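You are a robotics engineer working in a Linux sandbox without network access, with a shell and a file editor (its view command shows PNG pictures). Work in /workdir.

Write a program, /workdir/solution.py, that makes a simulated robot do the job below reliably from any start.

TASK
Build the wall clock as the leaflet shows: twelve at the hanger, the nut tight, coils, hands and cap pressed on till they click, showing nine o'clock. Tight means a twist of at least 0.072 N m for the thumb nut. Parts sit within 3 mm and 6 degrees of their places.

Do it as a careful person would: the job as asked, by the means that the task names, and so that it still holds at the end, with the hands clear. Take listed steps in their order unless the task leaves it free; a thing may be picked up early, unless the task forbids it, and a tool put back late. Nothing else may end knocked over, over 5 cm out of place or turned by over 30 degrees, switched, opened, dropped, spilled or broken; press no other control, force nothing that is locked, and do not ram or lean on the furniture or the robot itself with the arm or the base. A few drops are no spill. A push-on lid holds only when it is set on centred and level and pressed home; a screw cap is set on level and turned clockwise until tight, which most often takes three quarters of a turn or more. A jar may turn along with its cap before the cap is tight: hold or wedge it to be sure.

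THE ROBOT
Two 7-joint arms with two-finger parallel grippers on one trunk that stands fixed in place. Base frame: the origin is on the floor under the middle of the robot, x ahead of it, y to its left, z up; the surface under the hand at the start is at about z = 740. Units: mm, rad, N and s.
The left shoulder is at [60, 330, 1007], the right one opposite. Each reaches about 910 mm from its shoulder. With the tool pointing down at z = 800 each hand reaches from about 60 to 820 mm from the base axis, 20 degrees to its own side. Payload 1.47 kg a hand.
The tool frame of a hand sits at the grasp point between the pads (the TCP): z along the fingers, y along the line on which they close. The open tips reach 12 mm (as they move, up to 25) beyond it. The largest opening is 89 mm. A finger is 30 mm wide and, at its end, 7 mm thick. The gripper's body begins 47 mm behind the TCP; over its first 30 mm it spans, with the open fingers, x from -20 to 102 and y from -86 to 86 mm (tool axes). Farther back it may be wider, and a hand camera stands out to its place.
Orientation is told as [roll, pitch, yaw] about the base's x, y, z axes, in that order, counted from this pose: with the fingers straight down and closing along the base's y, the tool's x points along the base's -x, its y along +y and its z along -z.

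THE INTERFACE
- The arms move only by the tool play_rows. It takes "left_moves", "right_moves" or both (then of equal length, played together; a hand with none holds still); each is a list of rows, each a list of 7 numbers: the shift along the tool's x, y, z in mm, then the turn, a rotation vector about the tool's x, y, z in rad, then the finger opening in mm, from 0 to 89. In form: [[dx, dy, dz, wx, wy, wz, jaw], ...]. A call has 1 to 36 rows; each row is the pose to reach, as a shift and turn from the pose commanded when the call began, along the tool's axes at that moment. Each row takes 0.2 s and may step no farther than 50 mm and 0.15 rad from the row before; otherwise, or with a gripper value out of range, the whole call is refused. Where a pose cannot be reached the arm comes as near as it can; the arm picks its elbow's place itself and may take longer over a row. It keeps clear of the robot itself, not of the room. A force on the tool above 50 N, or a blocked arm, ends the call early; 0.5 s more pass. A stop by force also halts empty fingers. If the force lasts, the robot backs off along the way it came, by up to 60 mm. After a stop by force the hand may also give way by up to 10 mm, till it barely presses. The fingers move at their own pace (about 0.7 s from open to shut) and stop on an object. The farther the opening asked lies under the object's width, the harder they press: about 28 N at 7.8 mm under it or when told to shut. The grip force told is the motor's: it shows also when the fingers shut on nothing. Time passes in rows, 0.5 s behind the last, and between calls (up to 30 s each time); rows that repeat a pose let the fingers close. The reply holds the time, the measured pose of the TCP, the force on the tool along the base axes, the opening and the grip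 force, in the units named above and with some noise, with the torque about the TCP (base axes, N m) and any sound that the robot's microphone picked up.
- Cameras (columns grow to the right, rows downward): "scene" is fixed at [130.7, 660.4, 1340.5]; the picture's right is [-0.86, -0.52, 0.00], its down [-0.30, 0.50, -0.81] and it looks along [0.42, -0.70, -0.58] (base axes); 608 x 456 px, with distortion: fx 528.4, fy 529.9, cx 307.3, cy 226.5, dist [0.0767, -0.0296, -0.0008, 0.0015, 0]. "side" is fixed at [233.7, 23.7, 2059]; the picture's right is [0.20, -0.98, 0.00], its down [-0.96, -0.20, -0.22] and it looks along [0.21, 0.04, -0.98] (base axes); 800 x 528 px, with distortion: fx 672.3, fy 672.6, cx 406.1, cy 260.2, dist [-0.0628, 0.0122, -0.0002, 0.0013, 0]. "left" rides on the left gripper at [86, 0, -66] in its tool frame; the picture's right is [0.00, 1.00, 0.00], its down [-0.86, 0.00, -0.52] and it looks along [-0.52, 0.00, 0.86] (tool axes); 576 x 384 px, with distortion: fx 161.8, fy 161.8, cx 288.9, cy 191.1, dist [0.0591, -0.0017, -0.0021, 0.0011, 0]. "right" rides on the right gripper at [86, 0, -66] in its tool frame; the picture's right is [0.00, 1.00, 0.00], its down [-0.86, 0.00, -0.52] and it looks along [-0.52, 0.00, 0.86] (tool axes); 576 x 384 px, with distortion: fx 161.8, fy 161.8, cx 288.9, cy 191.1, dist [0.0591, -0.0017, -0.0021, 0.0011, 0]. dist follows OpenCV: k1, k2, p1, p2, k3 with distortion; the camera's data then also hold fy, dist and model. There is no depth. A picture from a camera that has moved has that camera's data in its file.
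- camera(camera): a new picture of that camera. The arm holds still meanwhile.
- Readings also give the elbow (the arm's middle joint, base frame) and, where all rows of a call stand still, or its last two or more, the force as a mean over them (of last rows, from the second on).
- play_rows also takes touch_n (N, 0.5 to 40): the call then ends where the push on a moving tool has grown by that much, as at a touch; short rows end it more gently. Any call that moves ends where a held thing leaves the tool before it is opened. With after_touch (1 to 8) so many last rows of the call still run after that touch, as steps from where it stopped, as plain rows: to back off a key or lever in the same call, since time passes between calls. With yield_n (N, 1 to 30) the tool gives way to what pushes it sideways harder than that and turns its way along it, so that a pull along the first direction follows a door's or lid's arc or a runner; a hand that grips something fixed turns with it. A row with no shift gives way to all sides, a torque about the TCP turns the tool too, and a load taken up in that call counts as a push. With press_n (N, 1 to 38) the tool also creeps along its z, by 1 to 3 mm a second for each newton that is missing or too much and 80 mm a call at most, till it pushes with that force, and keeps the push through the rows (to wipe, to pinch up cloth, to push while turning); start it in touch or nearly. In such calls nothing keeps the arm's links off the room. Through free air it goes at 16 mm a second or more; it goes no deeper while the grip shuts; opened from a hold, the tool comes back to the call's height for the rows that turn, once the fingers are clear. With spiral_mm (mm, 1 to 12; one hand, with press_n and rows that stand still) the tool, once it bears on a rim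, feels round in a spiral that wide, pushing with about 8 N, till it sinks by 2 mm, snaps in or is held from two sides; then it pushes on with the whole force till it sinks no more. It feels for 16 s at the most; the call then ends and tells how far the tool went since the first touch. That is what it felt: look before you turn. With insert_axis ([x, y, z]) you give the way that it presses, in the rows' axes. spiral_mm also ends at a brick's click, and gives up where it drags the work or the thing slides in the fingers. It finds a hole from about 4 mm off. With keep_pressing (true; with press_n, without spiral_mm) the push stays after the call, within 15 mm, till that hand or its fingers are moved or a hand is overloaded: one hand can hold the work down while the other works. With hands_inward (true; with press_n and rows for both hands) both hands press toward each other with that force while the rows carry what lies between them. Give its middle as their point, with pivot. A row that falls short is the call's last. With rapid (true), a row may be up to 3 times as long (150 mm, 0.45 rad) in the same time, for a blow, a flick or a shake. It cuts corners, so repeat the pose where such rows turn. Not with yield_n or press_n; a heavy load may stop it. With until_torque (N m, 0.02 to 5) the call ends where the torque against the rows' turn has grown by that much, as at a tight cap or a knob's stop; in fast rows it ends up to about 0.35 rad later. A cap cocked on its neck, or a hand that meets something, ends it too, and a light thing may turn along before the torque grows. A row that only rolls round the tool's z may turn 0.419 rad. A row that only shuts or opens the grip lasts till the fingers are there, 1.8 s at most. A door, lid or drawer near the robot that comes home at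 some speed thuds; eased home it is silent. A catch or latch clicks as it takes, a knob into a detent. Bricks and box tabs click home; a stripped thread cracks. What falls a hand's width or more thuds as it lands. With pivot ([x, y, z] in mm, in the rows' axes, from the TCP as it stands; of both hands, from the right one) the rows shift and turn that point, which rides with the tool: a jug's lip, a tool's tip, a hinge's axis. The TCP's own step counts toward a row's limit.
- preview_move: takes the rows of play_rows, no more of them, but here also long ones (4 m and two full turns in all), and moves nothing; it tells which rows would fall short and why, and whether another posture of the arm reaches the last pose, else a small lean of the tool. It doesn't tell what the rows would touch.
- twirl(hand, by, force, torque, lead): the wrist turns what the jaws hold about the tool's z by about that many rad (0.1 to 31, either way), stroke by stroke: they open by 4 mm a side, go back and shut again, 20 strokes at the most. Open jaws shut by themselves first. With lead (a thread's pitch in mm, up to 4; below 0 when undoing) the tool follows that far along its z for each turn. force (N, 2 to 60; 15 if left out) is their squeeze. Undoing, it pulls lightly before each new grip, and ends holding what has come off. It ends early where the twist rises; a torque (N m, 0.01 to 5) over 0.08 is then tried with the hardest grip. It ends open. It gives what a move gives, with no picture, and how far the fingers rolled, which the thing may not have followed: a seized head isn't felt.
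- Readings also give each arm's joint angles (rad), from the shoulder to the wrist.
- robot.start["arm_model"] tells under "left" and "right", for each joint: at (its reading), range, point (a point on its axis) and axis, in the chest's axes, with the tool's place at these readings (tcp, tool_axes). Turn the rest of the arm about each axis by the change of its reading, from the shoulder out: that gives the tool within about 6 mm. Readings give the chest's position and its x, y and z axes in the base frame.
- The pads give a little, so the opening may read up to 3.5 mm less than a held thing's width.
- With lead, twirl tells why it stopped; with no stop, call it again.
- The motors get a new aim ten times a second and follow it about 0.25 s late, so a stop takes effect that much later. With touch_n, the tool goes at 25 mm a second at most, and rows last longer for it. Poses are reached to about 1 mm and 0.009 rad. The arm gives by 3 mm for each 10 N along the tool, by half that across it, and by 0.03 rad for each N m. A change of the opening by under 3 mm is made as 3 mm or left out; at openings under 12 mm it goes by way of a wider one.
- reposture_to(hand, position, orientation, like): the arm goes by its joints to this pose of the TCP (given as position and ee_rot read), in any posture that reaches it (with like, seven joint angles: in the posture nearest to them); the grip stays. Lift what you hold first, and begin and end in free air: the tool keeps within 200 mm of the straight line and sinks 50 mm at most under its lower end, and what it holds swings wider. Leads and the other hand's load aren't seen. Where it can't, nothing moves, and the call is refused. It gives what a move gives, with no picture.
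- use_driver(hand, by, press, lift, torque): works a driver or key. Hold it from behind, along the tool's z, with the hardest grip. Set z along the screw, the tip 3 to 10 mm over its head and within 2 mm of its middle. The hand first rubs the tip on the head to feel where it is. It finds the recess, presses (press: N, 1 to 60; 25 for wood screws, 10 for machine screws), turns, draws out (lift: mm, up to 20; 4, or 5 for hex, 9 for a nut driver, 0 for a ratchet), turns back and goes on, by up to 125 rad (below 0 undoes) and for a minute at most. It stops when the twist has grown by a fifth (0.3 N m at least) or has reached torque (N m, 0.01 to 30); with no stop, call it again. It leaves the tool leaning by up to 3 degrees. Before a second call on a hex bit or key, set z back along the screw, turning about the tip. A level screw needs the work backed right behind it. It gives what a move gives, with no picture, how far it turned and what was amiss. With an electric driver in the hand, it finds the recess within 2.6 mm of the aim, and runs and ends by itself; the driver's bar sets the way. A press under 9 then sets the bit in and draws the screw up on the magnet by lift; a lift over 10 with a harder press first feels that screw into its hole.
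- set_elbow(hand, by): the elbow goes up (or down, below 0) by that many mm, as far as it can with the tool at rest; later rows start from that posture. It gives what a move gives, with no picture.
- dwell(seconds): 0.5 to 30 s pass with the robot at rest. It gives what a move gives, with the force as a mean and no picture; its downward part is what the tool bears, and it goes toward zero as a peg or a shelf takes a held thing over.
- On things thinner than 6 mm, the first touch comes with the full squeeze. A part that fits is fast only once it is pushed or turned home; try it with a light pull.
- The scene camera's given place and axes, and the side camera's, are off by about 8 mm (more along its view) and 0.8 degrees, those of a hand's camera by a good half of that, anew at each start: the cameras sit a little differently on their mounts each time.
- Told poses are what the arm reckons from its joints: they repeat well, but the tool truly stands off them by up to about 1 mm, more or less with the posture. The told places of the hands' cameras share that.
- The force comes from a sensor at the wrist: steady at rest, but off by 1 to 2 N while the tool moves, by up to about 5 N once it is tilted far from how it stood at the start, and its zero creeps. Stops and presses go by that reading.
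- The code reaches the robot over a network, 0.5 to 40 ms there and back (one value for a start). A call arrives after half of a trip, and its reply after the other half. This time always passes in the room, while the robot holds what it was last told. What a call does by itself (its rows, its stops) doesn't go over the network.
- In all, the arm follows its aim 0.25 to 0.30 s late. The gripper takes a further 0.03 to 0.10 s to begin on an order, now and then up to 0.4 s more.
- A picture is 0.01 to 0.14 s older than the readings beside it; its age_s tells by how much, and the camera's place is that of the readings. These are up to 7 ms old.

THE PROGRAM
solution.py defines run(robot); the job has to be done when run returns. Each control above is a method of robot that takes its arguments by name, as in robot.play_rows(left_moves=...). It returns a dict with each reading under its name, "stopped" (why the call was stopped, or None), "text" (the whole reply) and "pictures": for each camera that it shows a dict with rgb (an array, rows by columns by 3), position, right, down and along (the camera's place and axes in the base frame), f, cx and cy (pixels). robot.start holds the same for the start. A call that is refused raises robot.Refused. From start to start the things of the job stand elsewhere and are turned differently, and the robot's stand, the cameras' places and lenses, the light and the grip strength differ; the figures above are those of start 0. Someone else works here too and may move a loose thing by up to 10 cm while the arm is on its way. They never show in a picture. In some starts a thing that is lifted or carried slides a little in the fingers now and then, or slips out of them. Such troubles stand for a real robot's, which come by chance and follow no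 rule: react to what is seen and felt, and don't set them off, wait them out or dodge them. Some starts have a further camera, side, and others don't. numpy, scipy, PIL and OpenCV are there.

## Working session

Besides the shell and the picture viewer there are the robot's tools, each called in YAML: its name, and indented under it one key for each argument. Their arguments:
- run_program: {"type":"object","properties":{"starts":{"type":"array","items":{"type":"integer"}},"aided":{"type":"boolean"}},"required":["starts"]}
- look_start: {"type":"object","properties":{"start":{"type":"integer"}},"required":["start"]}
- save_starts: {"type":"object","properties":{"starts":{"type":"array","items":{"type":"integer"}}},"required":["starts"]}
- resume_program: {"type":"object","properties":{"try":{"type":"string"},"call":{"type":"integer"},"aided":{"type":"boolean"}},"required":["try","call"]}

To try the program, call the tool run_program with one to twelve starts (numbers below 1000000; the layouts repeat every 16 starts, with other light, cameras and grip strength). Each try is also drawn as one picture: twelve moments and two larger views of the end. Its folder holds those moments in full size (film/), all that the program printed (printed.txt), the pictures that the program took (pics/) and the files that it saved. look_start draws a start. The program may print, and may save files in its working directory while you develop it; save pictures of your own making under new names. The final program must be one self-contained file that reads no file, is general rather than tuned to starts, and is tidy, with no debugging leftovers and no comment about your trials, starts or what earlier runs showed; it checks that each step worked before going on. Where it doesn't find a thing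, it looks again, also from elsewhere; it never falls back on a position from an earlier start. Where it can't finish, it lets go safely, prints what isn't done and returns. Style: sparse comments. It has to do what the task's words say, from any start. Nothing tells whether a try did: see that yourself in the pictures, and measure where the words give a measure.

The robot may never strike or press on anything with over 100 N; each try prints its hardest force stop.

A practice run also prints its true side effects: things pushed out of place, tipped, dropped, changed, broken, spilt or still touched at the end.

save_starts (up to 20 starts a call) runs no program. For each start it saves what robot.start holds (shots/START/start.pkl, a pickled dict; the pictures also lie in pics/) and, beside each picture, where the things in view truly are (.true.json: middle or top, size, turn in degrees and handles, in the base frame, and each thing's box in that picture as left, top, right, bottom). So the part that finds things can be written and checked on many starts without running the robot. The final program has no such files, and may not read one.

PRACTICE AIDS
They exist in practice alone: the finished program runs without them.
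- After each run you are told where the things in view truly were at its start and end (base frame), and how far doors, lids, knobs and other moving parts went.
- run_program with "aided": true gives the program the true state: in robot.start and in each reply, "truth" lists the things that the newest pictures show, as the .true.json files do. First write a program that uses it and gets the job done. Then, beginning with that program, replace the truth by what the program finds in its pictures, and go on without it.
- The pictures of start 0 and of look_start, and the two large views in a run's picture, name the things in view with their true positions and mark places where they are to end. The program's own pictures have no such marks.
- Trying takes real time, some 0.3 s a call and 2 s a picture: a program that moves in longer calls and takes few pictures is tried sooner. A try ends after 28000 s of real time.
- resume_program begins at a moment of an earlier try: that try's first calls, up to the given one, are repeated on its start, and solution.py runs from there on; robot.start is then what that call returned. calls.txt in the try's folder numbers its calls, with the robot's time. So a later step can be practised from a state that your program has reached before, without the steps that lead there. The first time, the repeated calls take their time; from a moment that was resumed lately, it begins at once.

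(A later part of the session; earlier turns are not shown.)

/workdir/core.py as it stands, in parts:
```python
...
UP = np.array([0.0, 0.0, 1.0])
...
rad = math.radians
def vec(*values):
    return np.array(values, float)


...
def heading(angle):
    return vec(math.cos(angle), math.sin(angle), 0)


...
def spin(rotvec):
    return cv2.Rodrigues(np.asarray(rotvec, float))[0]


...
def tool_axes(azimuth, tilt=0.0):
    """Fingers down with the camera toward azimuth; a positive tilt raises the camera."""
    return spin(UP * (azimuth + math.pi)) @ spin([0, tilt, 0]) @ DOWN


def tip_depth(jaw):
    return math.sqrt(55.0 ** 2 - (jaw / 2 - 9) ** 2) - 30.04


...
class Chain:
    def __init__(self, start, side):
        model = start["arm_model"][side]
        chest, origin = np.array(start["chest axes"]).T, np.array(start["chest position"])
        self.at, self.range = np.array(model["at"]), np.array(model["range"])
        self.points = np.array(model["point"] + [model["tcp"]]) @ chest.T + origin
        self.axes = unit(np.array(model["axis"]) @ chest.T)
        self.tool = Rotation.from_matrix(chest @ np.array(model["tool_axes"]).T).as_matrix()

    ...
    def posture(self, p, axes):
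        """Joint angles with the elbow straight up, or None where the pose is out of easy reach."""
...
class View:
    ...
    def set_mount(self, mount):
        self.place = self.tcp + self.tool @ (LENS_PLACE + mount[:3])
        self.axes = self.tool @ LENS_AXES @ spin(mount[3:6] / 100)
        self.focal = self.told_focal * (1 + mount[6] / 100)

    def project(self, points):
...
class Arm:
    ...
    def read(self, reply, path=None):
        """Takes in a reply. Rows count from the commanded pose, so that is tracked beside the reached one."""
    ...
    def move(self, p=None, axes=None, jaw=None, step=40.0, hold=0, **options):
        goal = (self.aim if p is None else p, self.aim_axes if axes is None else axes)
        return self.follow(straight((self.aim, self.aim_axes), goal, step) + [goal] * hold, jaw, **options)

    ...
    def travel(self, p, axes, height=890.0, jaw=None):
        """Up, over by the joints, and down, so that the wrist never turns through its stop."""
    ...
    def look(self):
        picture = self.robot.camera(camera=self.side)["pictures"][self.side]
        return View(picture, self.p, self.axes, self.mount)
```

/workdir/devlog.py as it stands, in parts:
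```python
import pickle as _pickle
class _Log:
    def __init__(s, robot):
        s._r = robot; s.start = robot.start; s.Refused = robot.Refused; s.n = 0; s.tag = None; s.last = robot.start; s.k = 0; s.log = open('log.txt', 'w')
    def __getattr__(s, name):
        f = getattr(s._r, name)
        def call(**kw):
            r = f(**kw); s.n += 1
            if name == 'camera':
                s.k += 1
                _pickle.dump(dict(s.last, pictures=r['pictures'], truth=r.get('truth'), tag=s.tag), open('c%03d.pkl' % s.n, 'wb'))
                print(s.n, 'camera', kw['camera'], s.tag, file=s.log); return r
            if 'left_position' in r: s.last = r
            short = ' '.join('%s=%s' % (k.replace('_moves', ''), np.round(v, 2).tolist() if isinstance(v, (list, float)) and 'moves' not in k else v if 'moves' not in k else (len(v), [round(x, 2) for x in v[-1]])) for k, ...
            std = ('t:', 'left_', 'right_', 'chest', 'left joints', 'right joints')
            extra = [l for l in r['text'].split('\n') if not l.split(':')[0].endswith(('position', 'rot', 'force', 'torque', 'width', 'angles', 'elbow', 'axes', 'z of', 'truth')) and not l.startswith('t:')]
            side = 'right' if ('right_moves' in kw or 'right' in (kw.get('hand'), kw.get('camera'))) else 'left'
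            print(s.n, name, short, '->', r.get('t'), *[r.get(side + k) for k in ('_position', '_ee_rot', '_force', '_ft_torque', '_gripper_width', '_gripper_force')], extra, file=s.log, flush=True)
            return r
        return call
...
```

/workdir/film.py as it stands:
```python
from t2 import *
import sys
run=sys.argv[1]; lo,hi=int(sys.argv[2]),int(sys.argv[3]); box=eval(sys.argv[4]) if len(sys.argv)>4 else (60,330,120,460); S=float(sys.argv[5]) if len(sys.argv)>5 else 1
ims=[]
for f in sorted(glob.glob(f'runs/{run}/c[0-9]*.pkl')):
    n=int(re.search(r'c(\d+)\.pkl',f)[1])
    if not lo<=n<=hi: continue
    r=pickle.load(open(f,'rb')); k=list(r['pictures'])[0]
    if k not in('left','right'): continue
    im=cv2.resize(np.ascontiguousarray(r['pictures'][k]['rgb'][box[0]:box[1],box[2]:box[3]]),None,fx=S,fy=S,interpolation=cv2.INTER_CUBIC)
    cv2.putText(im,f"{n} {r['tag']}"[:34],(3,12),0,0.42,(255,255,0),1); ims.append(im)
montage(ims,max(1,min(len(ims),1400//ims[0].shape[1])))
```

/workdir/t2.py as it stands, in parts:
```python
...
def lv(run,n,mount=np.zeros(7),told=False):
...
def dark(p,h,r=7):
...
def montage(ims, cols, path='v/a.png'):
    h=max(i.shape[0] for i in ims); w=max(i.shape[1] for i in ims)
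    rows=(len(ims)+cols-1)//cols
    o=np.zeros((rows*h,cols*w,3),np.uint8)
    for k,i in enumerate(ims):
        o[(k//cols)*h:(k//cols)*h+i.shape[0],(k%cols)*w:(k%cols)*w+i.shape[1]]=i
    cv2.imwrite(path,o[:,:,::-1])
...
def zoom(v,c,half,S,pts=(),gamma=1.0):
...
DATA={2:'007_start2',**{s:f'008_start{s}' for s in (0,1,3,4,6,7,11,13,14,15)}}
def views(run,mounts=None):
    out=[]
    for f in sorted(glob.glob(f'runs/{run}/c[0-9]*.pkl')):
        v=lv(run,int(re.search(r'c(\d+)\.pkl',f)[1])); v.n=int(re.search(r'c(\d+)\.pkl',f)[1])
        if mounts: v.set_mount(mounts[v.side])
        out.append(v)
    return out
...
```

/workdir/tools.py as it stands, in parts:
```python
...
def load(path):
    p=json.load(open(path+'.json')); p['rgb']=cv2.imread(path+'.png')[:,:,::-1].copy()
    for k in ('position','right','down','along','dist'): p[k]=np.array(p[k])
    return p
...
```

View /workdir/v/a.png

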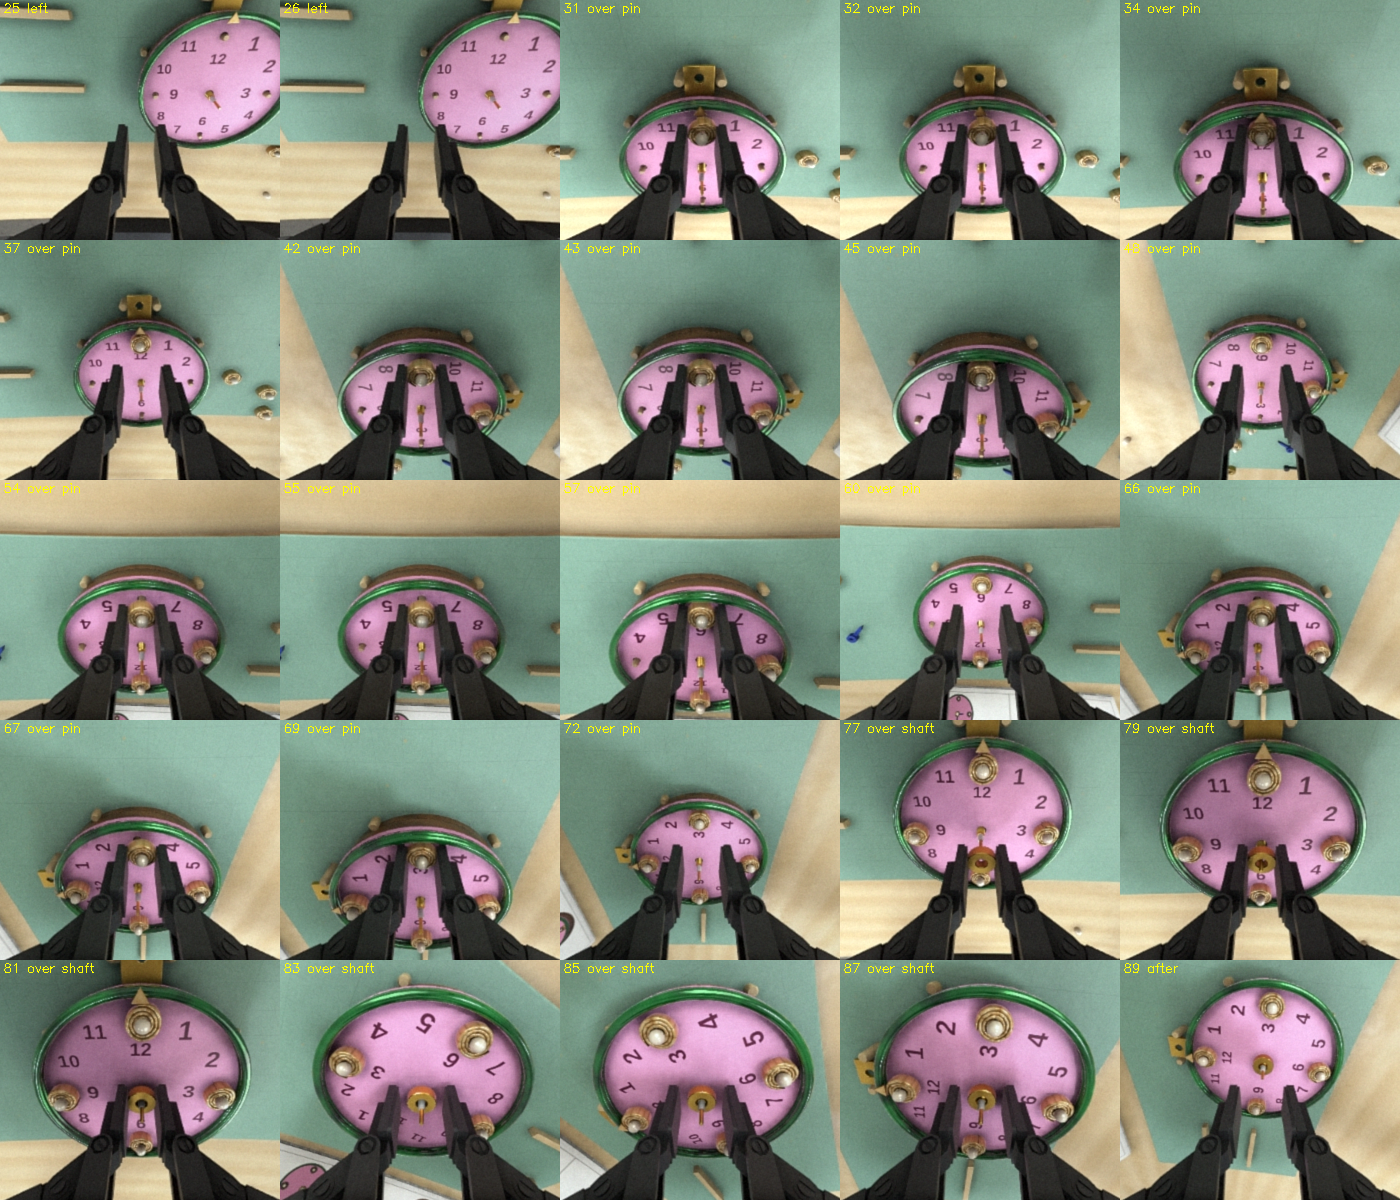

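```bash
cd /workdir
python3 - <<'EOF'
import pickle
s=pickle.load(open('/workdir/shots/0/start.pkl','rb'))
d=open('/workdir/devlog.py').read()
if 'ARM_MODEL' not in d:
    d=d.replace("class _Log:","_ARM_MODEL = %r\nclass _Log:"%(s['arm_model'],)).replace("s._r = robot; s.start = robot.start;","s._r = robot; s.start = dict(robot.start); s.start.setdefault('arm_model', _ARM_MODEL);")
    open('/workdir/devlog.py','w').write(d)
EOF
cat > h.py <<'EOF'

def setup(robot):
    global L, Rr, C, shot, truth, say
    L, Rr = Arm(robot, 'left'), Arm(robot, 'right'); L.jaw = L.width
    np.set_printoptions(precision=2, suppress=True, linewidth=150)
    C = lambda t: np.array(t['centre'], float)
    def shot(tag):
        robot.tag = tag; return L.look()
    def truth(name, near=None, cam='left'):
        r = robot.camera(camera=cam)
        ts = [t for t in r['truth'] if t['name'] == name and (near is None or np.linalg.norm((C(t)-near)[:2]) < 30)]
        print('   ', name, [(t['centre'], t['yaw'], t['tilt'], t['foot_top_z']) for t in ts]); return ts[0] if ts else None
    def say(tag):
        print(tag, L.reply['t'], L.p, L.force, L.reply['left_ft_torque'], L.width, [l for l in L.reply['text'].split('\n') if not l.startswith(('t:', 'left_', 'right_', 'chest', 'left joints', 'right joints'))])
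EOF
cat > e4.py <<'EOF'

def run(robot):
    setup(robot); print('arm_model' in robot._r.start)
    t = truth('thumb nut'); c = C(t)
    L.move(vec(c[0], c[1], 781 + tip_depth(22)), tool_axes(0), jaw=32, step=10)
    L.read(robot.twirl(hand='left', by=12, force=20, torque=0.1, lead=1.0)); L.jaw = L.width; say('twirl'); truth('thumb nut')
    L.move(L.p + 50 * UP); shot('after'); truth('clock case')
    c = C(truth('thumb nut'))
    for name, off, zc, a, force in (('hour hand', 12.5, 0, 90, 20), ('minute hand', 20, 0, 0, 20)):
        t = truth(name, cam='scene'); foot = t['foot_top_z'][0]
        L.travel(vec(*t['centre'][:2], 830) - vec(30,0,0), tool_axes(0), jaw=60); shot(name)
        d = rad(t['yaw']) + (math.pi if name == 'hour hand' else math.pi / 2)
        print(name, d)
        L.travel(vec(*t['centre'][:2], 800), tool_axes(d), jaw=60); shot(name)
EOF
cat core.py h.py e4.py devlog.py > solution.py
```

```text
(no output)
```

resume_program:
  try: "011_start10"
  call: 87
  aided: true

```text
start 10: the program ran to its end; ended at 349 s after 18 calls; force stops 0; side effects: none; picture: runs/012_start10/film.png
truly, at the start (base frame, mm): clock movement middle [763.0, 160.0, 776.0], turned 24.0 degrees; pink clock face middle [643.0, 335.0, 768.0], turned -140.0 degrees; hour coil middle [483.0, -9.0, 748.0], turned 17.0 degrees; hour coil middle [520.0, -52.0, 760.0], turned 154.0 degrees; hour coil middle [593.0, 15.0, 760.0], turned -90.0 degrees; hour coil middle [564.0, -40.0, 760.0], turned 110.0 degrees; thumb nut middle [548.0, -137.0, 756.0], turned -118.0 degrees; hour hand middle [656.0, -41.0, 755.0], turned -41.0 degrees; minute hand middle [686.0, -126.0, 755.0], turned -96.0 degrees; pearl cap middle [356.0, -45.0,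 746.0], turned -52.0 degrees; clock case middle [621.0, 140.0, 769.0], turned -90.0 degrees; green work board middle [643.0, 140.0, 757.0], turned -90.0 degrees
truly, at the end (base frame, mm): clock movement middle [598.0, 141.0, 785.0], turned -91.0 degrees; pink clock face middle [607.0, 140.0, 782.0], turned -90.0 degrees; hour coil middle [666.0, 140.0, 790.0], turned -4.0 degrees; hour coil middle [607.0, 200.0, 790.0], turned -137.0 degrees; hour coil middle [547.0, 141.0, 788.0], turned 68.0 degrees; hour coil middle [606.0, 81.0, 788.0], turned 0.0 degrees; thumb nut middle [606.0, 141.0, 784.0], turned -134.0 degrees; hour hand middle [656.0, -41.0, 755.0], turned -41.0 degrees; minute hand middle [686.0, -126.0, 755.0], turned -96.0 degrees; pearl cap middle [356.0, -45.0, 746.0], turned -52.0 degrees; clock case middle [620.0, 140.0, 769.0], turned -91.0 degrees; green work board middle [643.0, 140.0, 757.0], turned -90.0 degrees; clock leaflet middle [924.0, 195.0, 873.0], turned -93.0 degrees
True
    thumb nut [([606.0, 140.0, 784.0], -10.0, 0, [780.0, 788.0])]
twirl 332.5 [606.6 141.  806.1] [0.  0.2 0. ] [-0.04, -0.01, -0.01] 32.8 ['fingers rolled: 1.937', 'strokes: 3', 'stopped: the twist at the wrist rose to the torque asked for']
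    thumb nut [([606.0, 141.0, 784.0], -134.0, 0, [780.0, 788.0])]
    clock case [([620.0, 140.0, 769.0], -91.0, 0, [752.0, 786.0])]
    thumb nut [([606.0, 141.0, 784.0], -134.0, 0, [780.0, 788.0])]
    hour hand [([656.0, -41.0, 755.0], -41.0, 0, [752.0, 759.0])]
hour hand 2.426007660272118
    minute hand [([686.0, -126.0, 755.0], -96.0, 0, [752.0, 759.0])]
minute hand -0.10471975511965992
```

```bash
cd /workdir && grep -n "twirl" runs/012_start10/log.txt | cut -c1-300; python3 film.py 012_start10 11 99 "(80,260,200,380)" 1.9
```

```text
3:3 twirl hand=left by=12 force=20 torque=0.1 lead=1.0 -> 332.5 [606.6, 141.0, 806.1] [0.002, 0.005, 1.874] [0.0, 0.2, 0.0] [-0.04, -0.01, -0.01] 32.8 0.0 ['fingers rolled: 1.937', 'strokes: 3', 'stopped: the twist at the wrist rose to the torque asked for']
```

View /workdir/v/a.png

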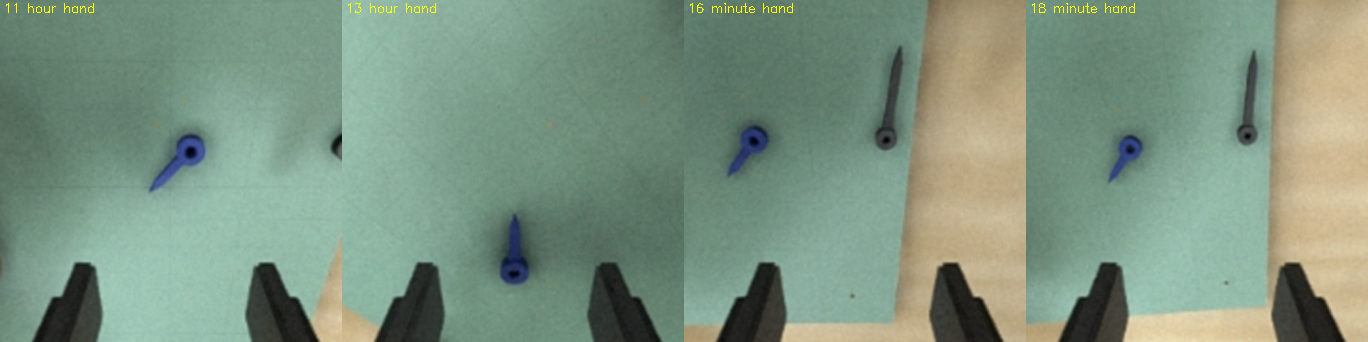

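```bash
cd /workdir && tail -14 runs/012_start10/calls.txt | cut -c1-100; cat > e4.py <<'EOF'

def run(robot):
    setup(robot)
    c = C(truth('thumb nut')); c[:2] += [0.3, -0.2]
    for name, off, a, tilt in (('hour hand', 12.5, 90, 0), ('minute hand', 20, 0, 25), ('pearl cap', 0, 0, 0)):
        t = truth(name, cam='scene'); foot = t['foot_top_z'][0]
        d = rad(t['yaw']) + (math.pi if name == 'hour hand' else math.pi / 2)
        if name == 'pearl cap': d = 0
        hub = C(t) - off * heading(d); hub[2] = foot
        R = tool_axes(d, rad(-tilt))
        if L.chain.posture(hub + 25 * UP, R) is None: R = tool_axes(d, rad(tilt))
        print(L.chain.posture(hub + 25 * UP, R), R[:, 2])
        corner = -15 * np.sign(-R[2, 0]) * R[:, 0] if tilt else 0
        low = hub + UP * 1.0 + (heading(d) * 3 if tilt else 0)
        p = low - R[:, 2] * tip_depth(13) + (-R[:, 0] * 12 * np.sign(-R[2, 0]) if tilt else 0)
        L.travel(p + 20 * UP, R, jaw=26); L.move(p, step=5, touch_n=4); L.move(jaw=0, hold=2); say('gripped'); shot(name)
        T = spin(UP * (rad(a) - d)); R2 = T @ R; off = T @ (L.p - hub)
        q = vec(c[0], c[1], 809) + off
        L.travel(q + 5 * UP, R2, height=870); shot('over'); truth(name)
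        L.move(q - 22 * UP, step=1.5, touch_n=3); say('touch'); print('foot', (L.p - off)); truth(name)
        for f in (8, 14, 20, 26):
            L.move(L.aim - 12 * UP, step=1, touch_n=f); say(f'push {f}'); print('foot', (L.p - off)); truth(name)
            if 'snap' in L.reply['text'] or 'click' in L.reply['text']: break
        L.move(jaw=L.width + 8, hold=2); L.move(L.p + 50 * UP); shot('after'); truth(name)
    L.travel(vec(c[0]-30, c[1], 860), tool_axes(0), jaw=80); shot('end')
    L.travel(vec(c[0]-30, c[1]-30, 850), tool_axes(rad(-90), rad(-20)), jaw=80); shot('end')
EOF
cat core.py h.py e4.py devlog.py > solution.py
```

```text
92 333.5 s play_rows
93 333.5 s camera
94 333.5 s camera
95 333.6 s camera
96 333.6 s camera
97 337.1 s play_rows
98 337.2 s camera
99 342.3 s play_rows
100 342.4 s camera
101 342.4 s camera
102 347.7 s play_rows
103 347.7 s camera
104 349.4 s play_rows
105 349.4 s camera
```

resume_program:
  try: "012_start10"
  call: 95
  aided: true

```text
start 10: the program ran to its end; ended at 426 s after 70 calls; force stops 0; side effects: none; picture: runs/013_start10/film.png
truly, at the start (base frame, mm): clock movement middle [763.0, 160.0, 776.0], turned 24.0 degrees; pink clock face middle [643.0, 335.0, 768.0], turned -140.0 degrees; hour coil middle [483.0, -9.0, 748.0], turned 17.0 degrees; hour coil middle [520.0, -52.0, 760.0], turned 154.0 degrees; hour coil middle [593.0, 15.0, 760.0], turned -90.0 degrees; hour coil middle [564.0, -40.0, 760.0], turned 110.0 degrees; thumb nut middle [548.0, -137.0, 756.0], turned -118.0 degrees; hour hand middle [656.0, -41.0, 755.0], turned -41.0 degrees; minute hand middle [686.0, -126.0, 755.0], turned -96.0 degrees; pearl cap middle [356.0, -45.0, 746.0], turned -52.0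 degrees; clock case middle [621.0, 140.0, 769.0], turned -90.0 degrees; green work board middle [643.0, 140.0, 757.0], turned -90.0 degrees
truly, at the end (base frame, mm): clock movement middle [599.0, 140.0, 785.0], turned -92.0 degrees; pink clock face middle [608.0, 140.0, 782.0], turned -90.0 degrees; hour coil middle [667.0, 140.0, 790.0], turned -4.0 degrees; hour coil middle [607.0, 200.0, 790.0], turned -136.0 degrees; hour coil middle [547.0, 141.0, 788.0], turned 68.0 degrees; hour coil middle [607.0, 80.0, 788.0], turned 0.0 degrees; thumb nut middle [607.0, 140.0, 784.0], turned -134.0 degrees; hour hand middle [609.0, 153.0, 793.0], turned -99.0 degrees; minute hand middle [632.0, 129.0, 792.0], turned -117.0 degrees; pearl cap middle [607.0, 140.0, 810.0], turned -52.0 degrees; clock case middle [620.0, 140.0, 769.0], turned -90.0 degrees; green work board middle [643.0, 140.0, 757.0], turned -90.0 degrees; clock leaflet middle [924.0, 195.0, 873.0], turned -93.0 degrees
nd [([629.0, 137.0, 813.0], -96.0, 0, [809.0, 816.0])]
push 8 388.5 [611.6 139.7 837.6] [-1.   0.6  0.9] [-0.1, -0.1, -0.03] 12.0 ["stopped in row 7 (left hand): the force on the tool changed by as much as was asked; the commanded pose now lies on the row's line, as far along as the tool got"]
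foot [608.01 140.42 808.8 ]
    minute hand [([629.0, 137.0, 813.0], -96.0, 0, [809.0, 816.0])]
push 14 391.4 [612.5 139.8 836.1] [-0.6  0.7  0.4] [-0.1, -0.06, -0.04] 11.6 ["stopped in row 12 (left hand): the force on the tool changed by as much as was asked; the commanded pose now lies on the row's line, as far along as the tool got"]
foot [608.91 140.52 807.3 ]
    minute hand [([628.0, 134.0, 805.0], -107.0, 23, [791.0, 818.0])]
push 20 394.4 [614.9 138.8 833.5] [-1.4  1.6 12.2] [-0.03, 0.08, -0.03] 11.2 []
foot [611.31 139.52 804.7 ]
    minute hand [([629.0, 131.0, 801.0], -109.0, 29, [785.0, 817.0])]
push 26 397.4 [616.4 138.8 821.8] [ 1.5  1.4 10.8] [-0.15, -0.21, -0.07] 11.2 []
foot [612.81 139.52 793.  ]
    minute hand [([631.0, 130.0, 792.0], -113.0, 23, [779.0, 806.0])]
    minute hand [([631.0, 130.0, 792.0], -116.0, 20, [780.0, 805.0])]
    pearl cap [([356.0, -45.0, 746.0], -52.0, 0, [740.0, 751.0])]
[ 0.9   0.37 -0.    2.21 -0.    0.56  0.9 ] [ 0.  0. -1.]
gripped 408.7 [357.2 -45.4 765.7] [0.1 0.  0.6] [-0.02, -0.01, 0.0] 12.8 []
    pearl cap [([608.0, 141.0, 820.0], -52.0, 0, [814.0, 825.0])]
touch 413.9 [608.5 140.1 834.4] [ 0.  -0.1  1.4] [-0.01, -0.01, 0.0] 12.8 ["stopped in row 7 (left hand): the force on the tool changed by as much as was asked; the commanded pose now lies on the row's line, as far along as the tool got"]
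foot [607.3 140.5 808.7]
    pearl cap [([608.0, 140.0, 815.0], -52.0, 0, [809.0, 820.0])]
push 8 416.0 [608.2 140.2 834.2] [ 0.5 -0.1  2.4] [-0.02, 0.01, 0.01] 12.8 ["stopped in row 8 (left hand): the force on the tool changed by as much as was asked; the commanded pose now lies on the row's line, as far along as the tool got"]
foot [607.  140.6 808.5]
    pearl cap [([608.0, 140.0, 814.0], -52.0, 0, [809.0, 820.0])]
push 14 418.9 [607.4 140.3 829.9] [-0.1 -0.2  0.7] [0.03, -0.04, 0.01] 12.8 ['heard: snap', "stopped in row 12 (left hand): the force on the tool changed by as much as was asked; the commanded pose now lies on the row's line, as far along as the tool got"]
foot [606.2 140.7 804.2]
    pearl cap [([607.0, 140.0, 810.0], -52.0, 1, [804.0, 816.0])]
    pearl cap [([607.0, 140.0, 810.0], -52.0, 0, [804.0, 816.0])]
```

```bash
cd /workdir && head -32 runs/013_start10/printed.txt | sed 's/"stopped in row.*/STOP/' | cut -c1-150; python3 film.py 013_start10 1 99 "(130,290,210,370)" 1.7
```

```text
    thumb nut [([606.0, 141.0, 784.0], -134.0, 0, [780.0, 788.0])]
    hour hand [([656.0, -41.0, 755.0], -41.0, 0, [752.0, 759.0])]
None [ 0.  0. -1.]
gripped 345.0 [665.  -49.2 777.6] [-0.1  0.5  0.4] [-0.08, -0.02, 0.0] 14.0 []
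    hour hand [([608.0, 154.0, 818.0], -99.0, 1, [814.0, 822.0])]
touch 362.2 [606.2 141.1 815.2] [0.1 0.  1. ] [-0.02, 0.01, 0.0] 13.6 [STOP
foot [606.48 140.77 789.6 ]
    hour hand [([608.0, 153.0, 794.0], -99.0, 1, [790.0, 797.0])]
push 8 364.1 [606.4 141.1 815.2] [-0.2  0.1  1.3] [-0.01, 0.0, 0.0] 13.6 [STOP
foot [606.68 140.77 789.6 ]
    hour hand [([608.0, 153.0, 794.0], -99.0, 1, [790.0, 797.0])]
push 14 366.7 [606.5 141.1 815.2] [ 0.  -0.1  1.3] [-0.02, 0.04, 0.01] 13.6 [STOP
foot [606.78 140.77 789.6 ]
    hour hand [([608.0, 153.0, 794.0], -99.0, 1, [790.0, 797.0])]
push 20 369.7 [606.9 140.4 813.8] [-7.8  2.8 19. ] [0.03, 0.18, 0.02] 13.6 ['heard: snap']
foot [607.18 140.07 788.2 ]
    hour hand [([609.0, 153.0, 793.0], -99.0, 0, [789.0, 796.0])]
    hour hand [([609.0, 153.0, 793.0], -99.0, 0, [789.0, 796.0])]
    minute hand [([686.0, -126.0, 755.0], -96.0, 0, [752.0, 759.0])]
[ 0.69  1.02 -0.    1.17 -0.41  0.62  0.88] [ 0.42 -0.04 -0.91]
gripped 380.9 [ 669.6 -125.   780.8] [-1.4  0.4  3.6] [-0.08, -0.04, -0.03] 12.0 []
    minute hand [([629.0, 137.0, 817.0], -96.0, 0, [814.0, 821.0])]
touch 386.7 [611.3 139.9 837.6] [-1.   0.5  1. ] [-0.09, -0.08, -0.03] 12.0 [STOP
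foot [607.71 140.62 808.8 ]
    minute hand [([629.0, 137.0, 813.0], -96.0, 0, [809.0, 816.0])]
push 8 388.5 [611.6 139.7 837.6] [-1.   0.6  0.9] [-0.1, -0.1, -0.03] 12.0 [STOP
foot [608.01 140.42 808.8 ]
    minute hand [([629.0, 137.0, 813.0], -96.0, 0, [809.0, 816.0])]
push 14 391.4 [612.5 139.8 836.1] [-0.6  0.7  0.4] [-0.1, -0.06, -0.04] 11.6 [STOP
foot [608.91 140.52 807.3 ]
    minute hand [([628.0, 134.0, 805.0], -107.0, 23, [791.0, 818.0])]
push 20 394.4 [614.9 138.8 833.5] [-1.4  1.6 12.2] [-0.03, 0.08, -0.03] 11.2 []
```

View /workdir/v/a.png

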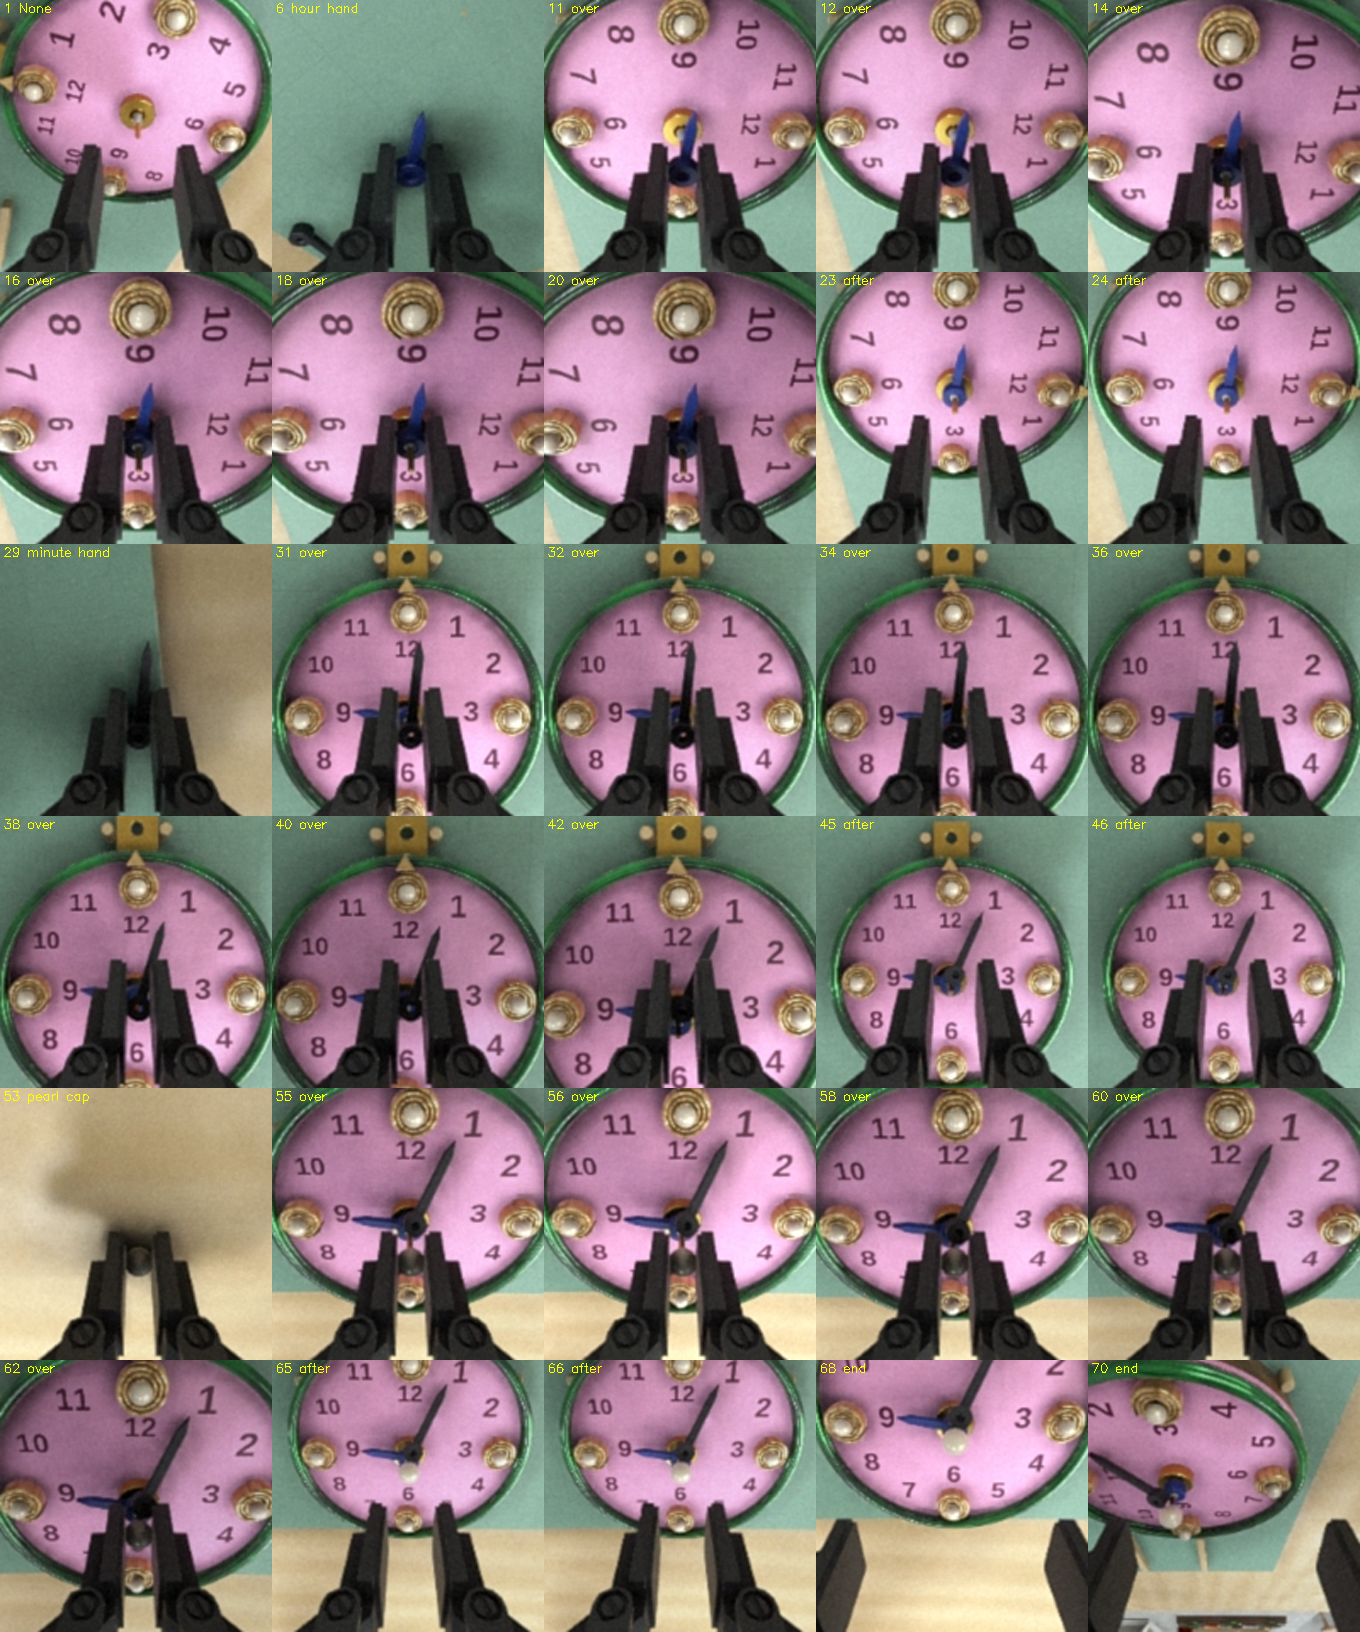

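```bash
cd /workdir
cat > cal0.py <<'EOF'
from t2 import *
res={}
for s,run in DATA.items():
    vs=views(run); fv=[v for v in vs if v.tag=='face']
    T=pickle.load(open(f'shots/{s}/start.pkl','rb'))
    ft=[t for v in fv for t in v.truth if t['name']=='pink clock face'][0]
    x=np.r_[np.zeros(6),ft['centre'][0],ft['centre'][1],766,rad(-50),60]
    def holes(x): return np.array([x[6:9]]+[x[6:9]+x[10]*heading(x[9]+k*np.pi/2) for k in range(4)])
    for it in range(4):
        obs=[]
        for v in fv:
            v.set_mount(np.r_[x[:6],0])
            for k,h in enumerate(holes(x)):
                if it==0 and k: continue
                uv=v.project(h)
                if 20<uv[0]<556 and 20<uv[1]<215:
                    with np.errstate(all='ignore'):
                        try: u=dark(v,h,10 if it==0 else 6.5)
                        except Exception: continue
                    if np.isfinite(u).all(): obs.append((v,k,u))
        def f(x):
            H=holes(x)
            for v in fv: v.set_mount(np.r_[x[:6],0])
            return np.r_[np.concatenate([v.project(H[k])-u for v,k,u in obs]),x[:3]*0.02,x[3:6]*0.15,(x[10]-60)*0.01,(x[9]-rad(-50))*.1]
        r=least_squares(f,x,loss='soft_l1',f_scale=0.3); x=r.x
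    print(s,x[:6],x[6:9]-[*ft['centre'][:2],766],np.degrees(x[9]).round(2),x[10].round(2),len(obs),np.median(np.abs(r.fun)).round(3)); res[s]=x
pickle.dump(res,open('cal0.pkl','wb'))
EOF
python3 cal0.py; python3 - <<'EOF'
import sys; sys.path.insert(0,'/workdir')
from t2 import *
import os; os.chdir('/workdir')
c=pickle.load(open('cal0.pkl','rb'))
ims=[]
for n in (9,11):
    v=lv('008_start4',n,np.r_[c[4][:6],0]); w=v.reply['left_gripper_width']; tip=tip_depth(w)
    P=lambda pts: v.tcp+(np.array(pts,float)+[0,w/2,tip])@v.tool.T
    segs=[((-15,0,-18),(-15,0,-6)),((-10,0,-1.5),(9,0,-1.5)),((16,3,-3.5),(16,5.5,-3.5)),((16,6.7,-5),(16,6.7,-13))]
    ims.append(zoom(v,P([(5,8,-22)])[0],50,7,[P(np.linspace(a,b,6)) for a,b in segs],gamma=0.55))
montage(ims,2)
EOF
```

```text
2 [ 6.36  3.02 -0.55  0.08 -0.29 -1.06] [ 0.09 -0.14 -1.28] -50.0 60.3 31 0.222
0 [-4.81 -0.07  7.96 -0.26  0.15  0.55] [-0.07  0.29 -0.37] -50.08 60.09 31 0.115
1 [ 0.84  0.49 -5.24  0.63 -0.23 -0.58] [ 0.34  1.11 -0.5 ] -49.95 60.2 32 0.087
3 [-4.73  0.55 -1.12  1.03  0.32  0.08] [0.03 0.25 0.6 ] -50.02 60.06 32 0.105
4 [-1.65 -3.26 -3.7   0.4   0.09 -0.55] [-0.05  0.33 -0.44] -49.91 60.22 32 0.087
6 [3.73 1.04 3.06 0.62 0.04 0.22] [ 0.13 -0.1  -1.5 ] -50.18 60.46 29 0.219
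7 [-3.   -0.06  6.55  0.19 -0.47 -0.3 ] [-0.21  0.42 -1.87] -49.96 60.32 32 0.138
11 [ 5.22  0.9  -6.92  0.19  0.07 -0.62] [0.09 0.84 1.91] -49.89 59.93 33 0.107
13 [-2.91  1.12 -4.97 -0.07 -0.27 -0.53] [ 0.57 -0.37  1.16] -49.8 60.08 32 0.145
14 [-2.95  4.62  8.11 -0.12 -0.61 -0.3 ] [-0.37 -0.47 -1.15] -49.91 60.17 31 0.16
15 [ 2.02 -1.85 -5.91 -0.28  0.47  0.05] [-0.17  0.53  0.  ] -49.87 60.08 32 0.121
```

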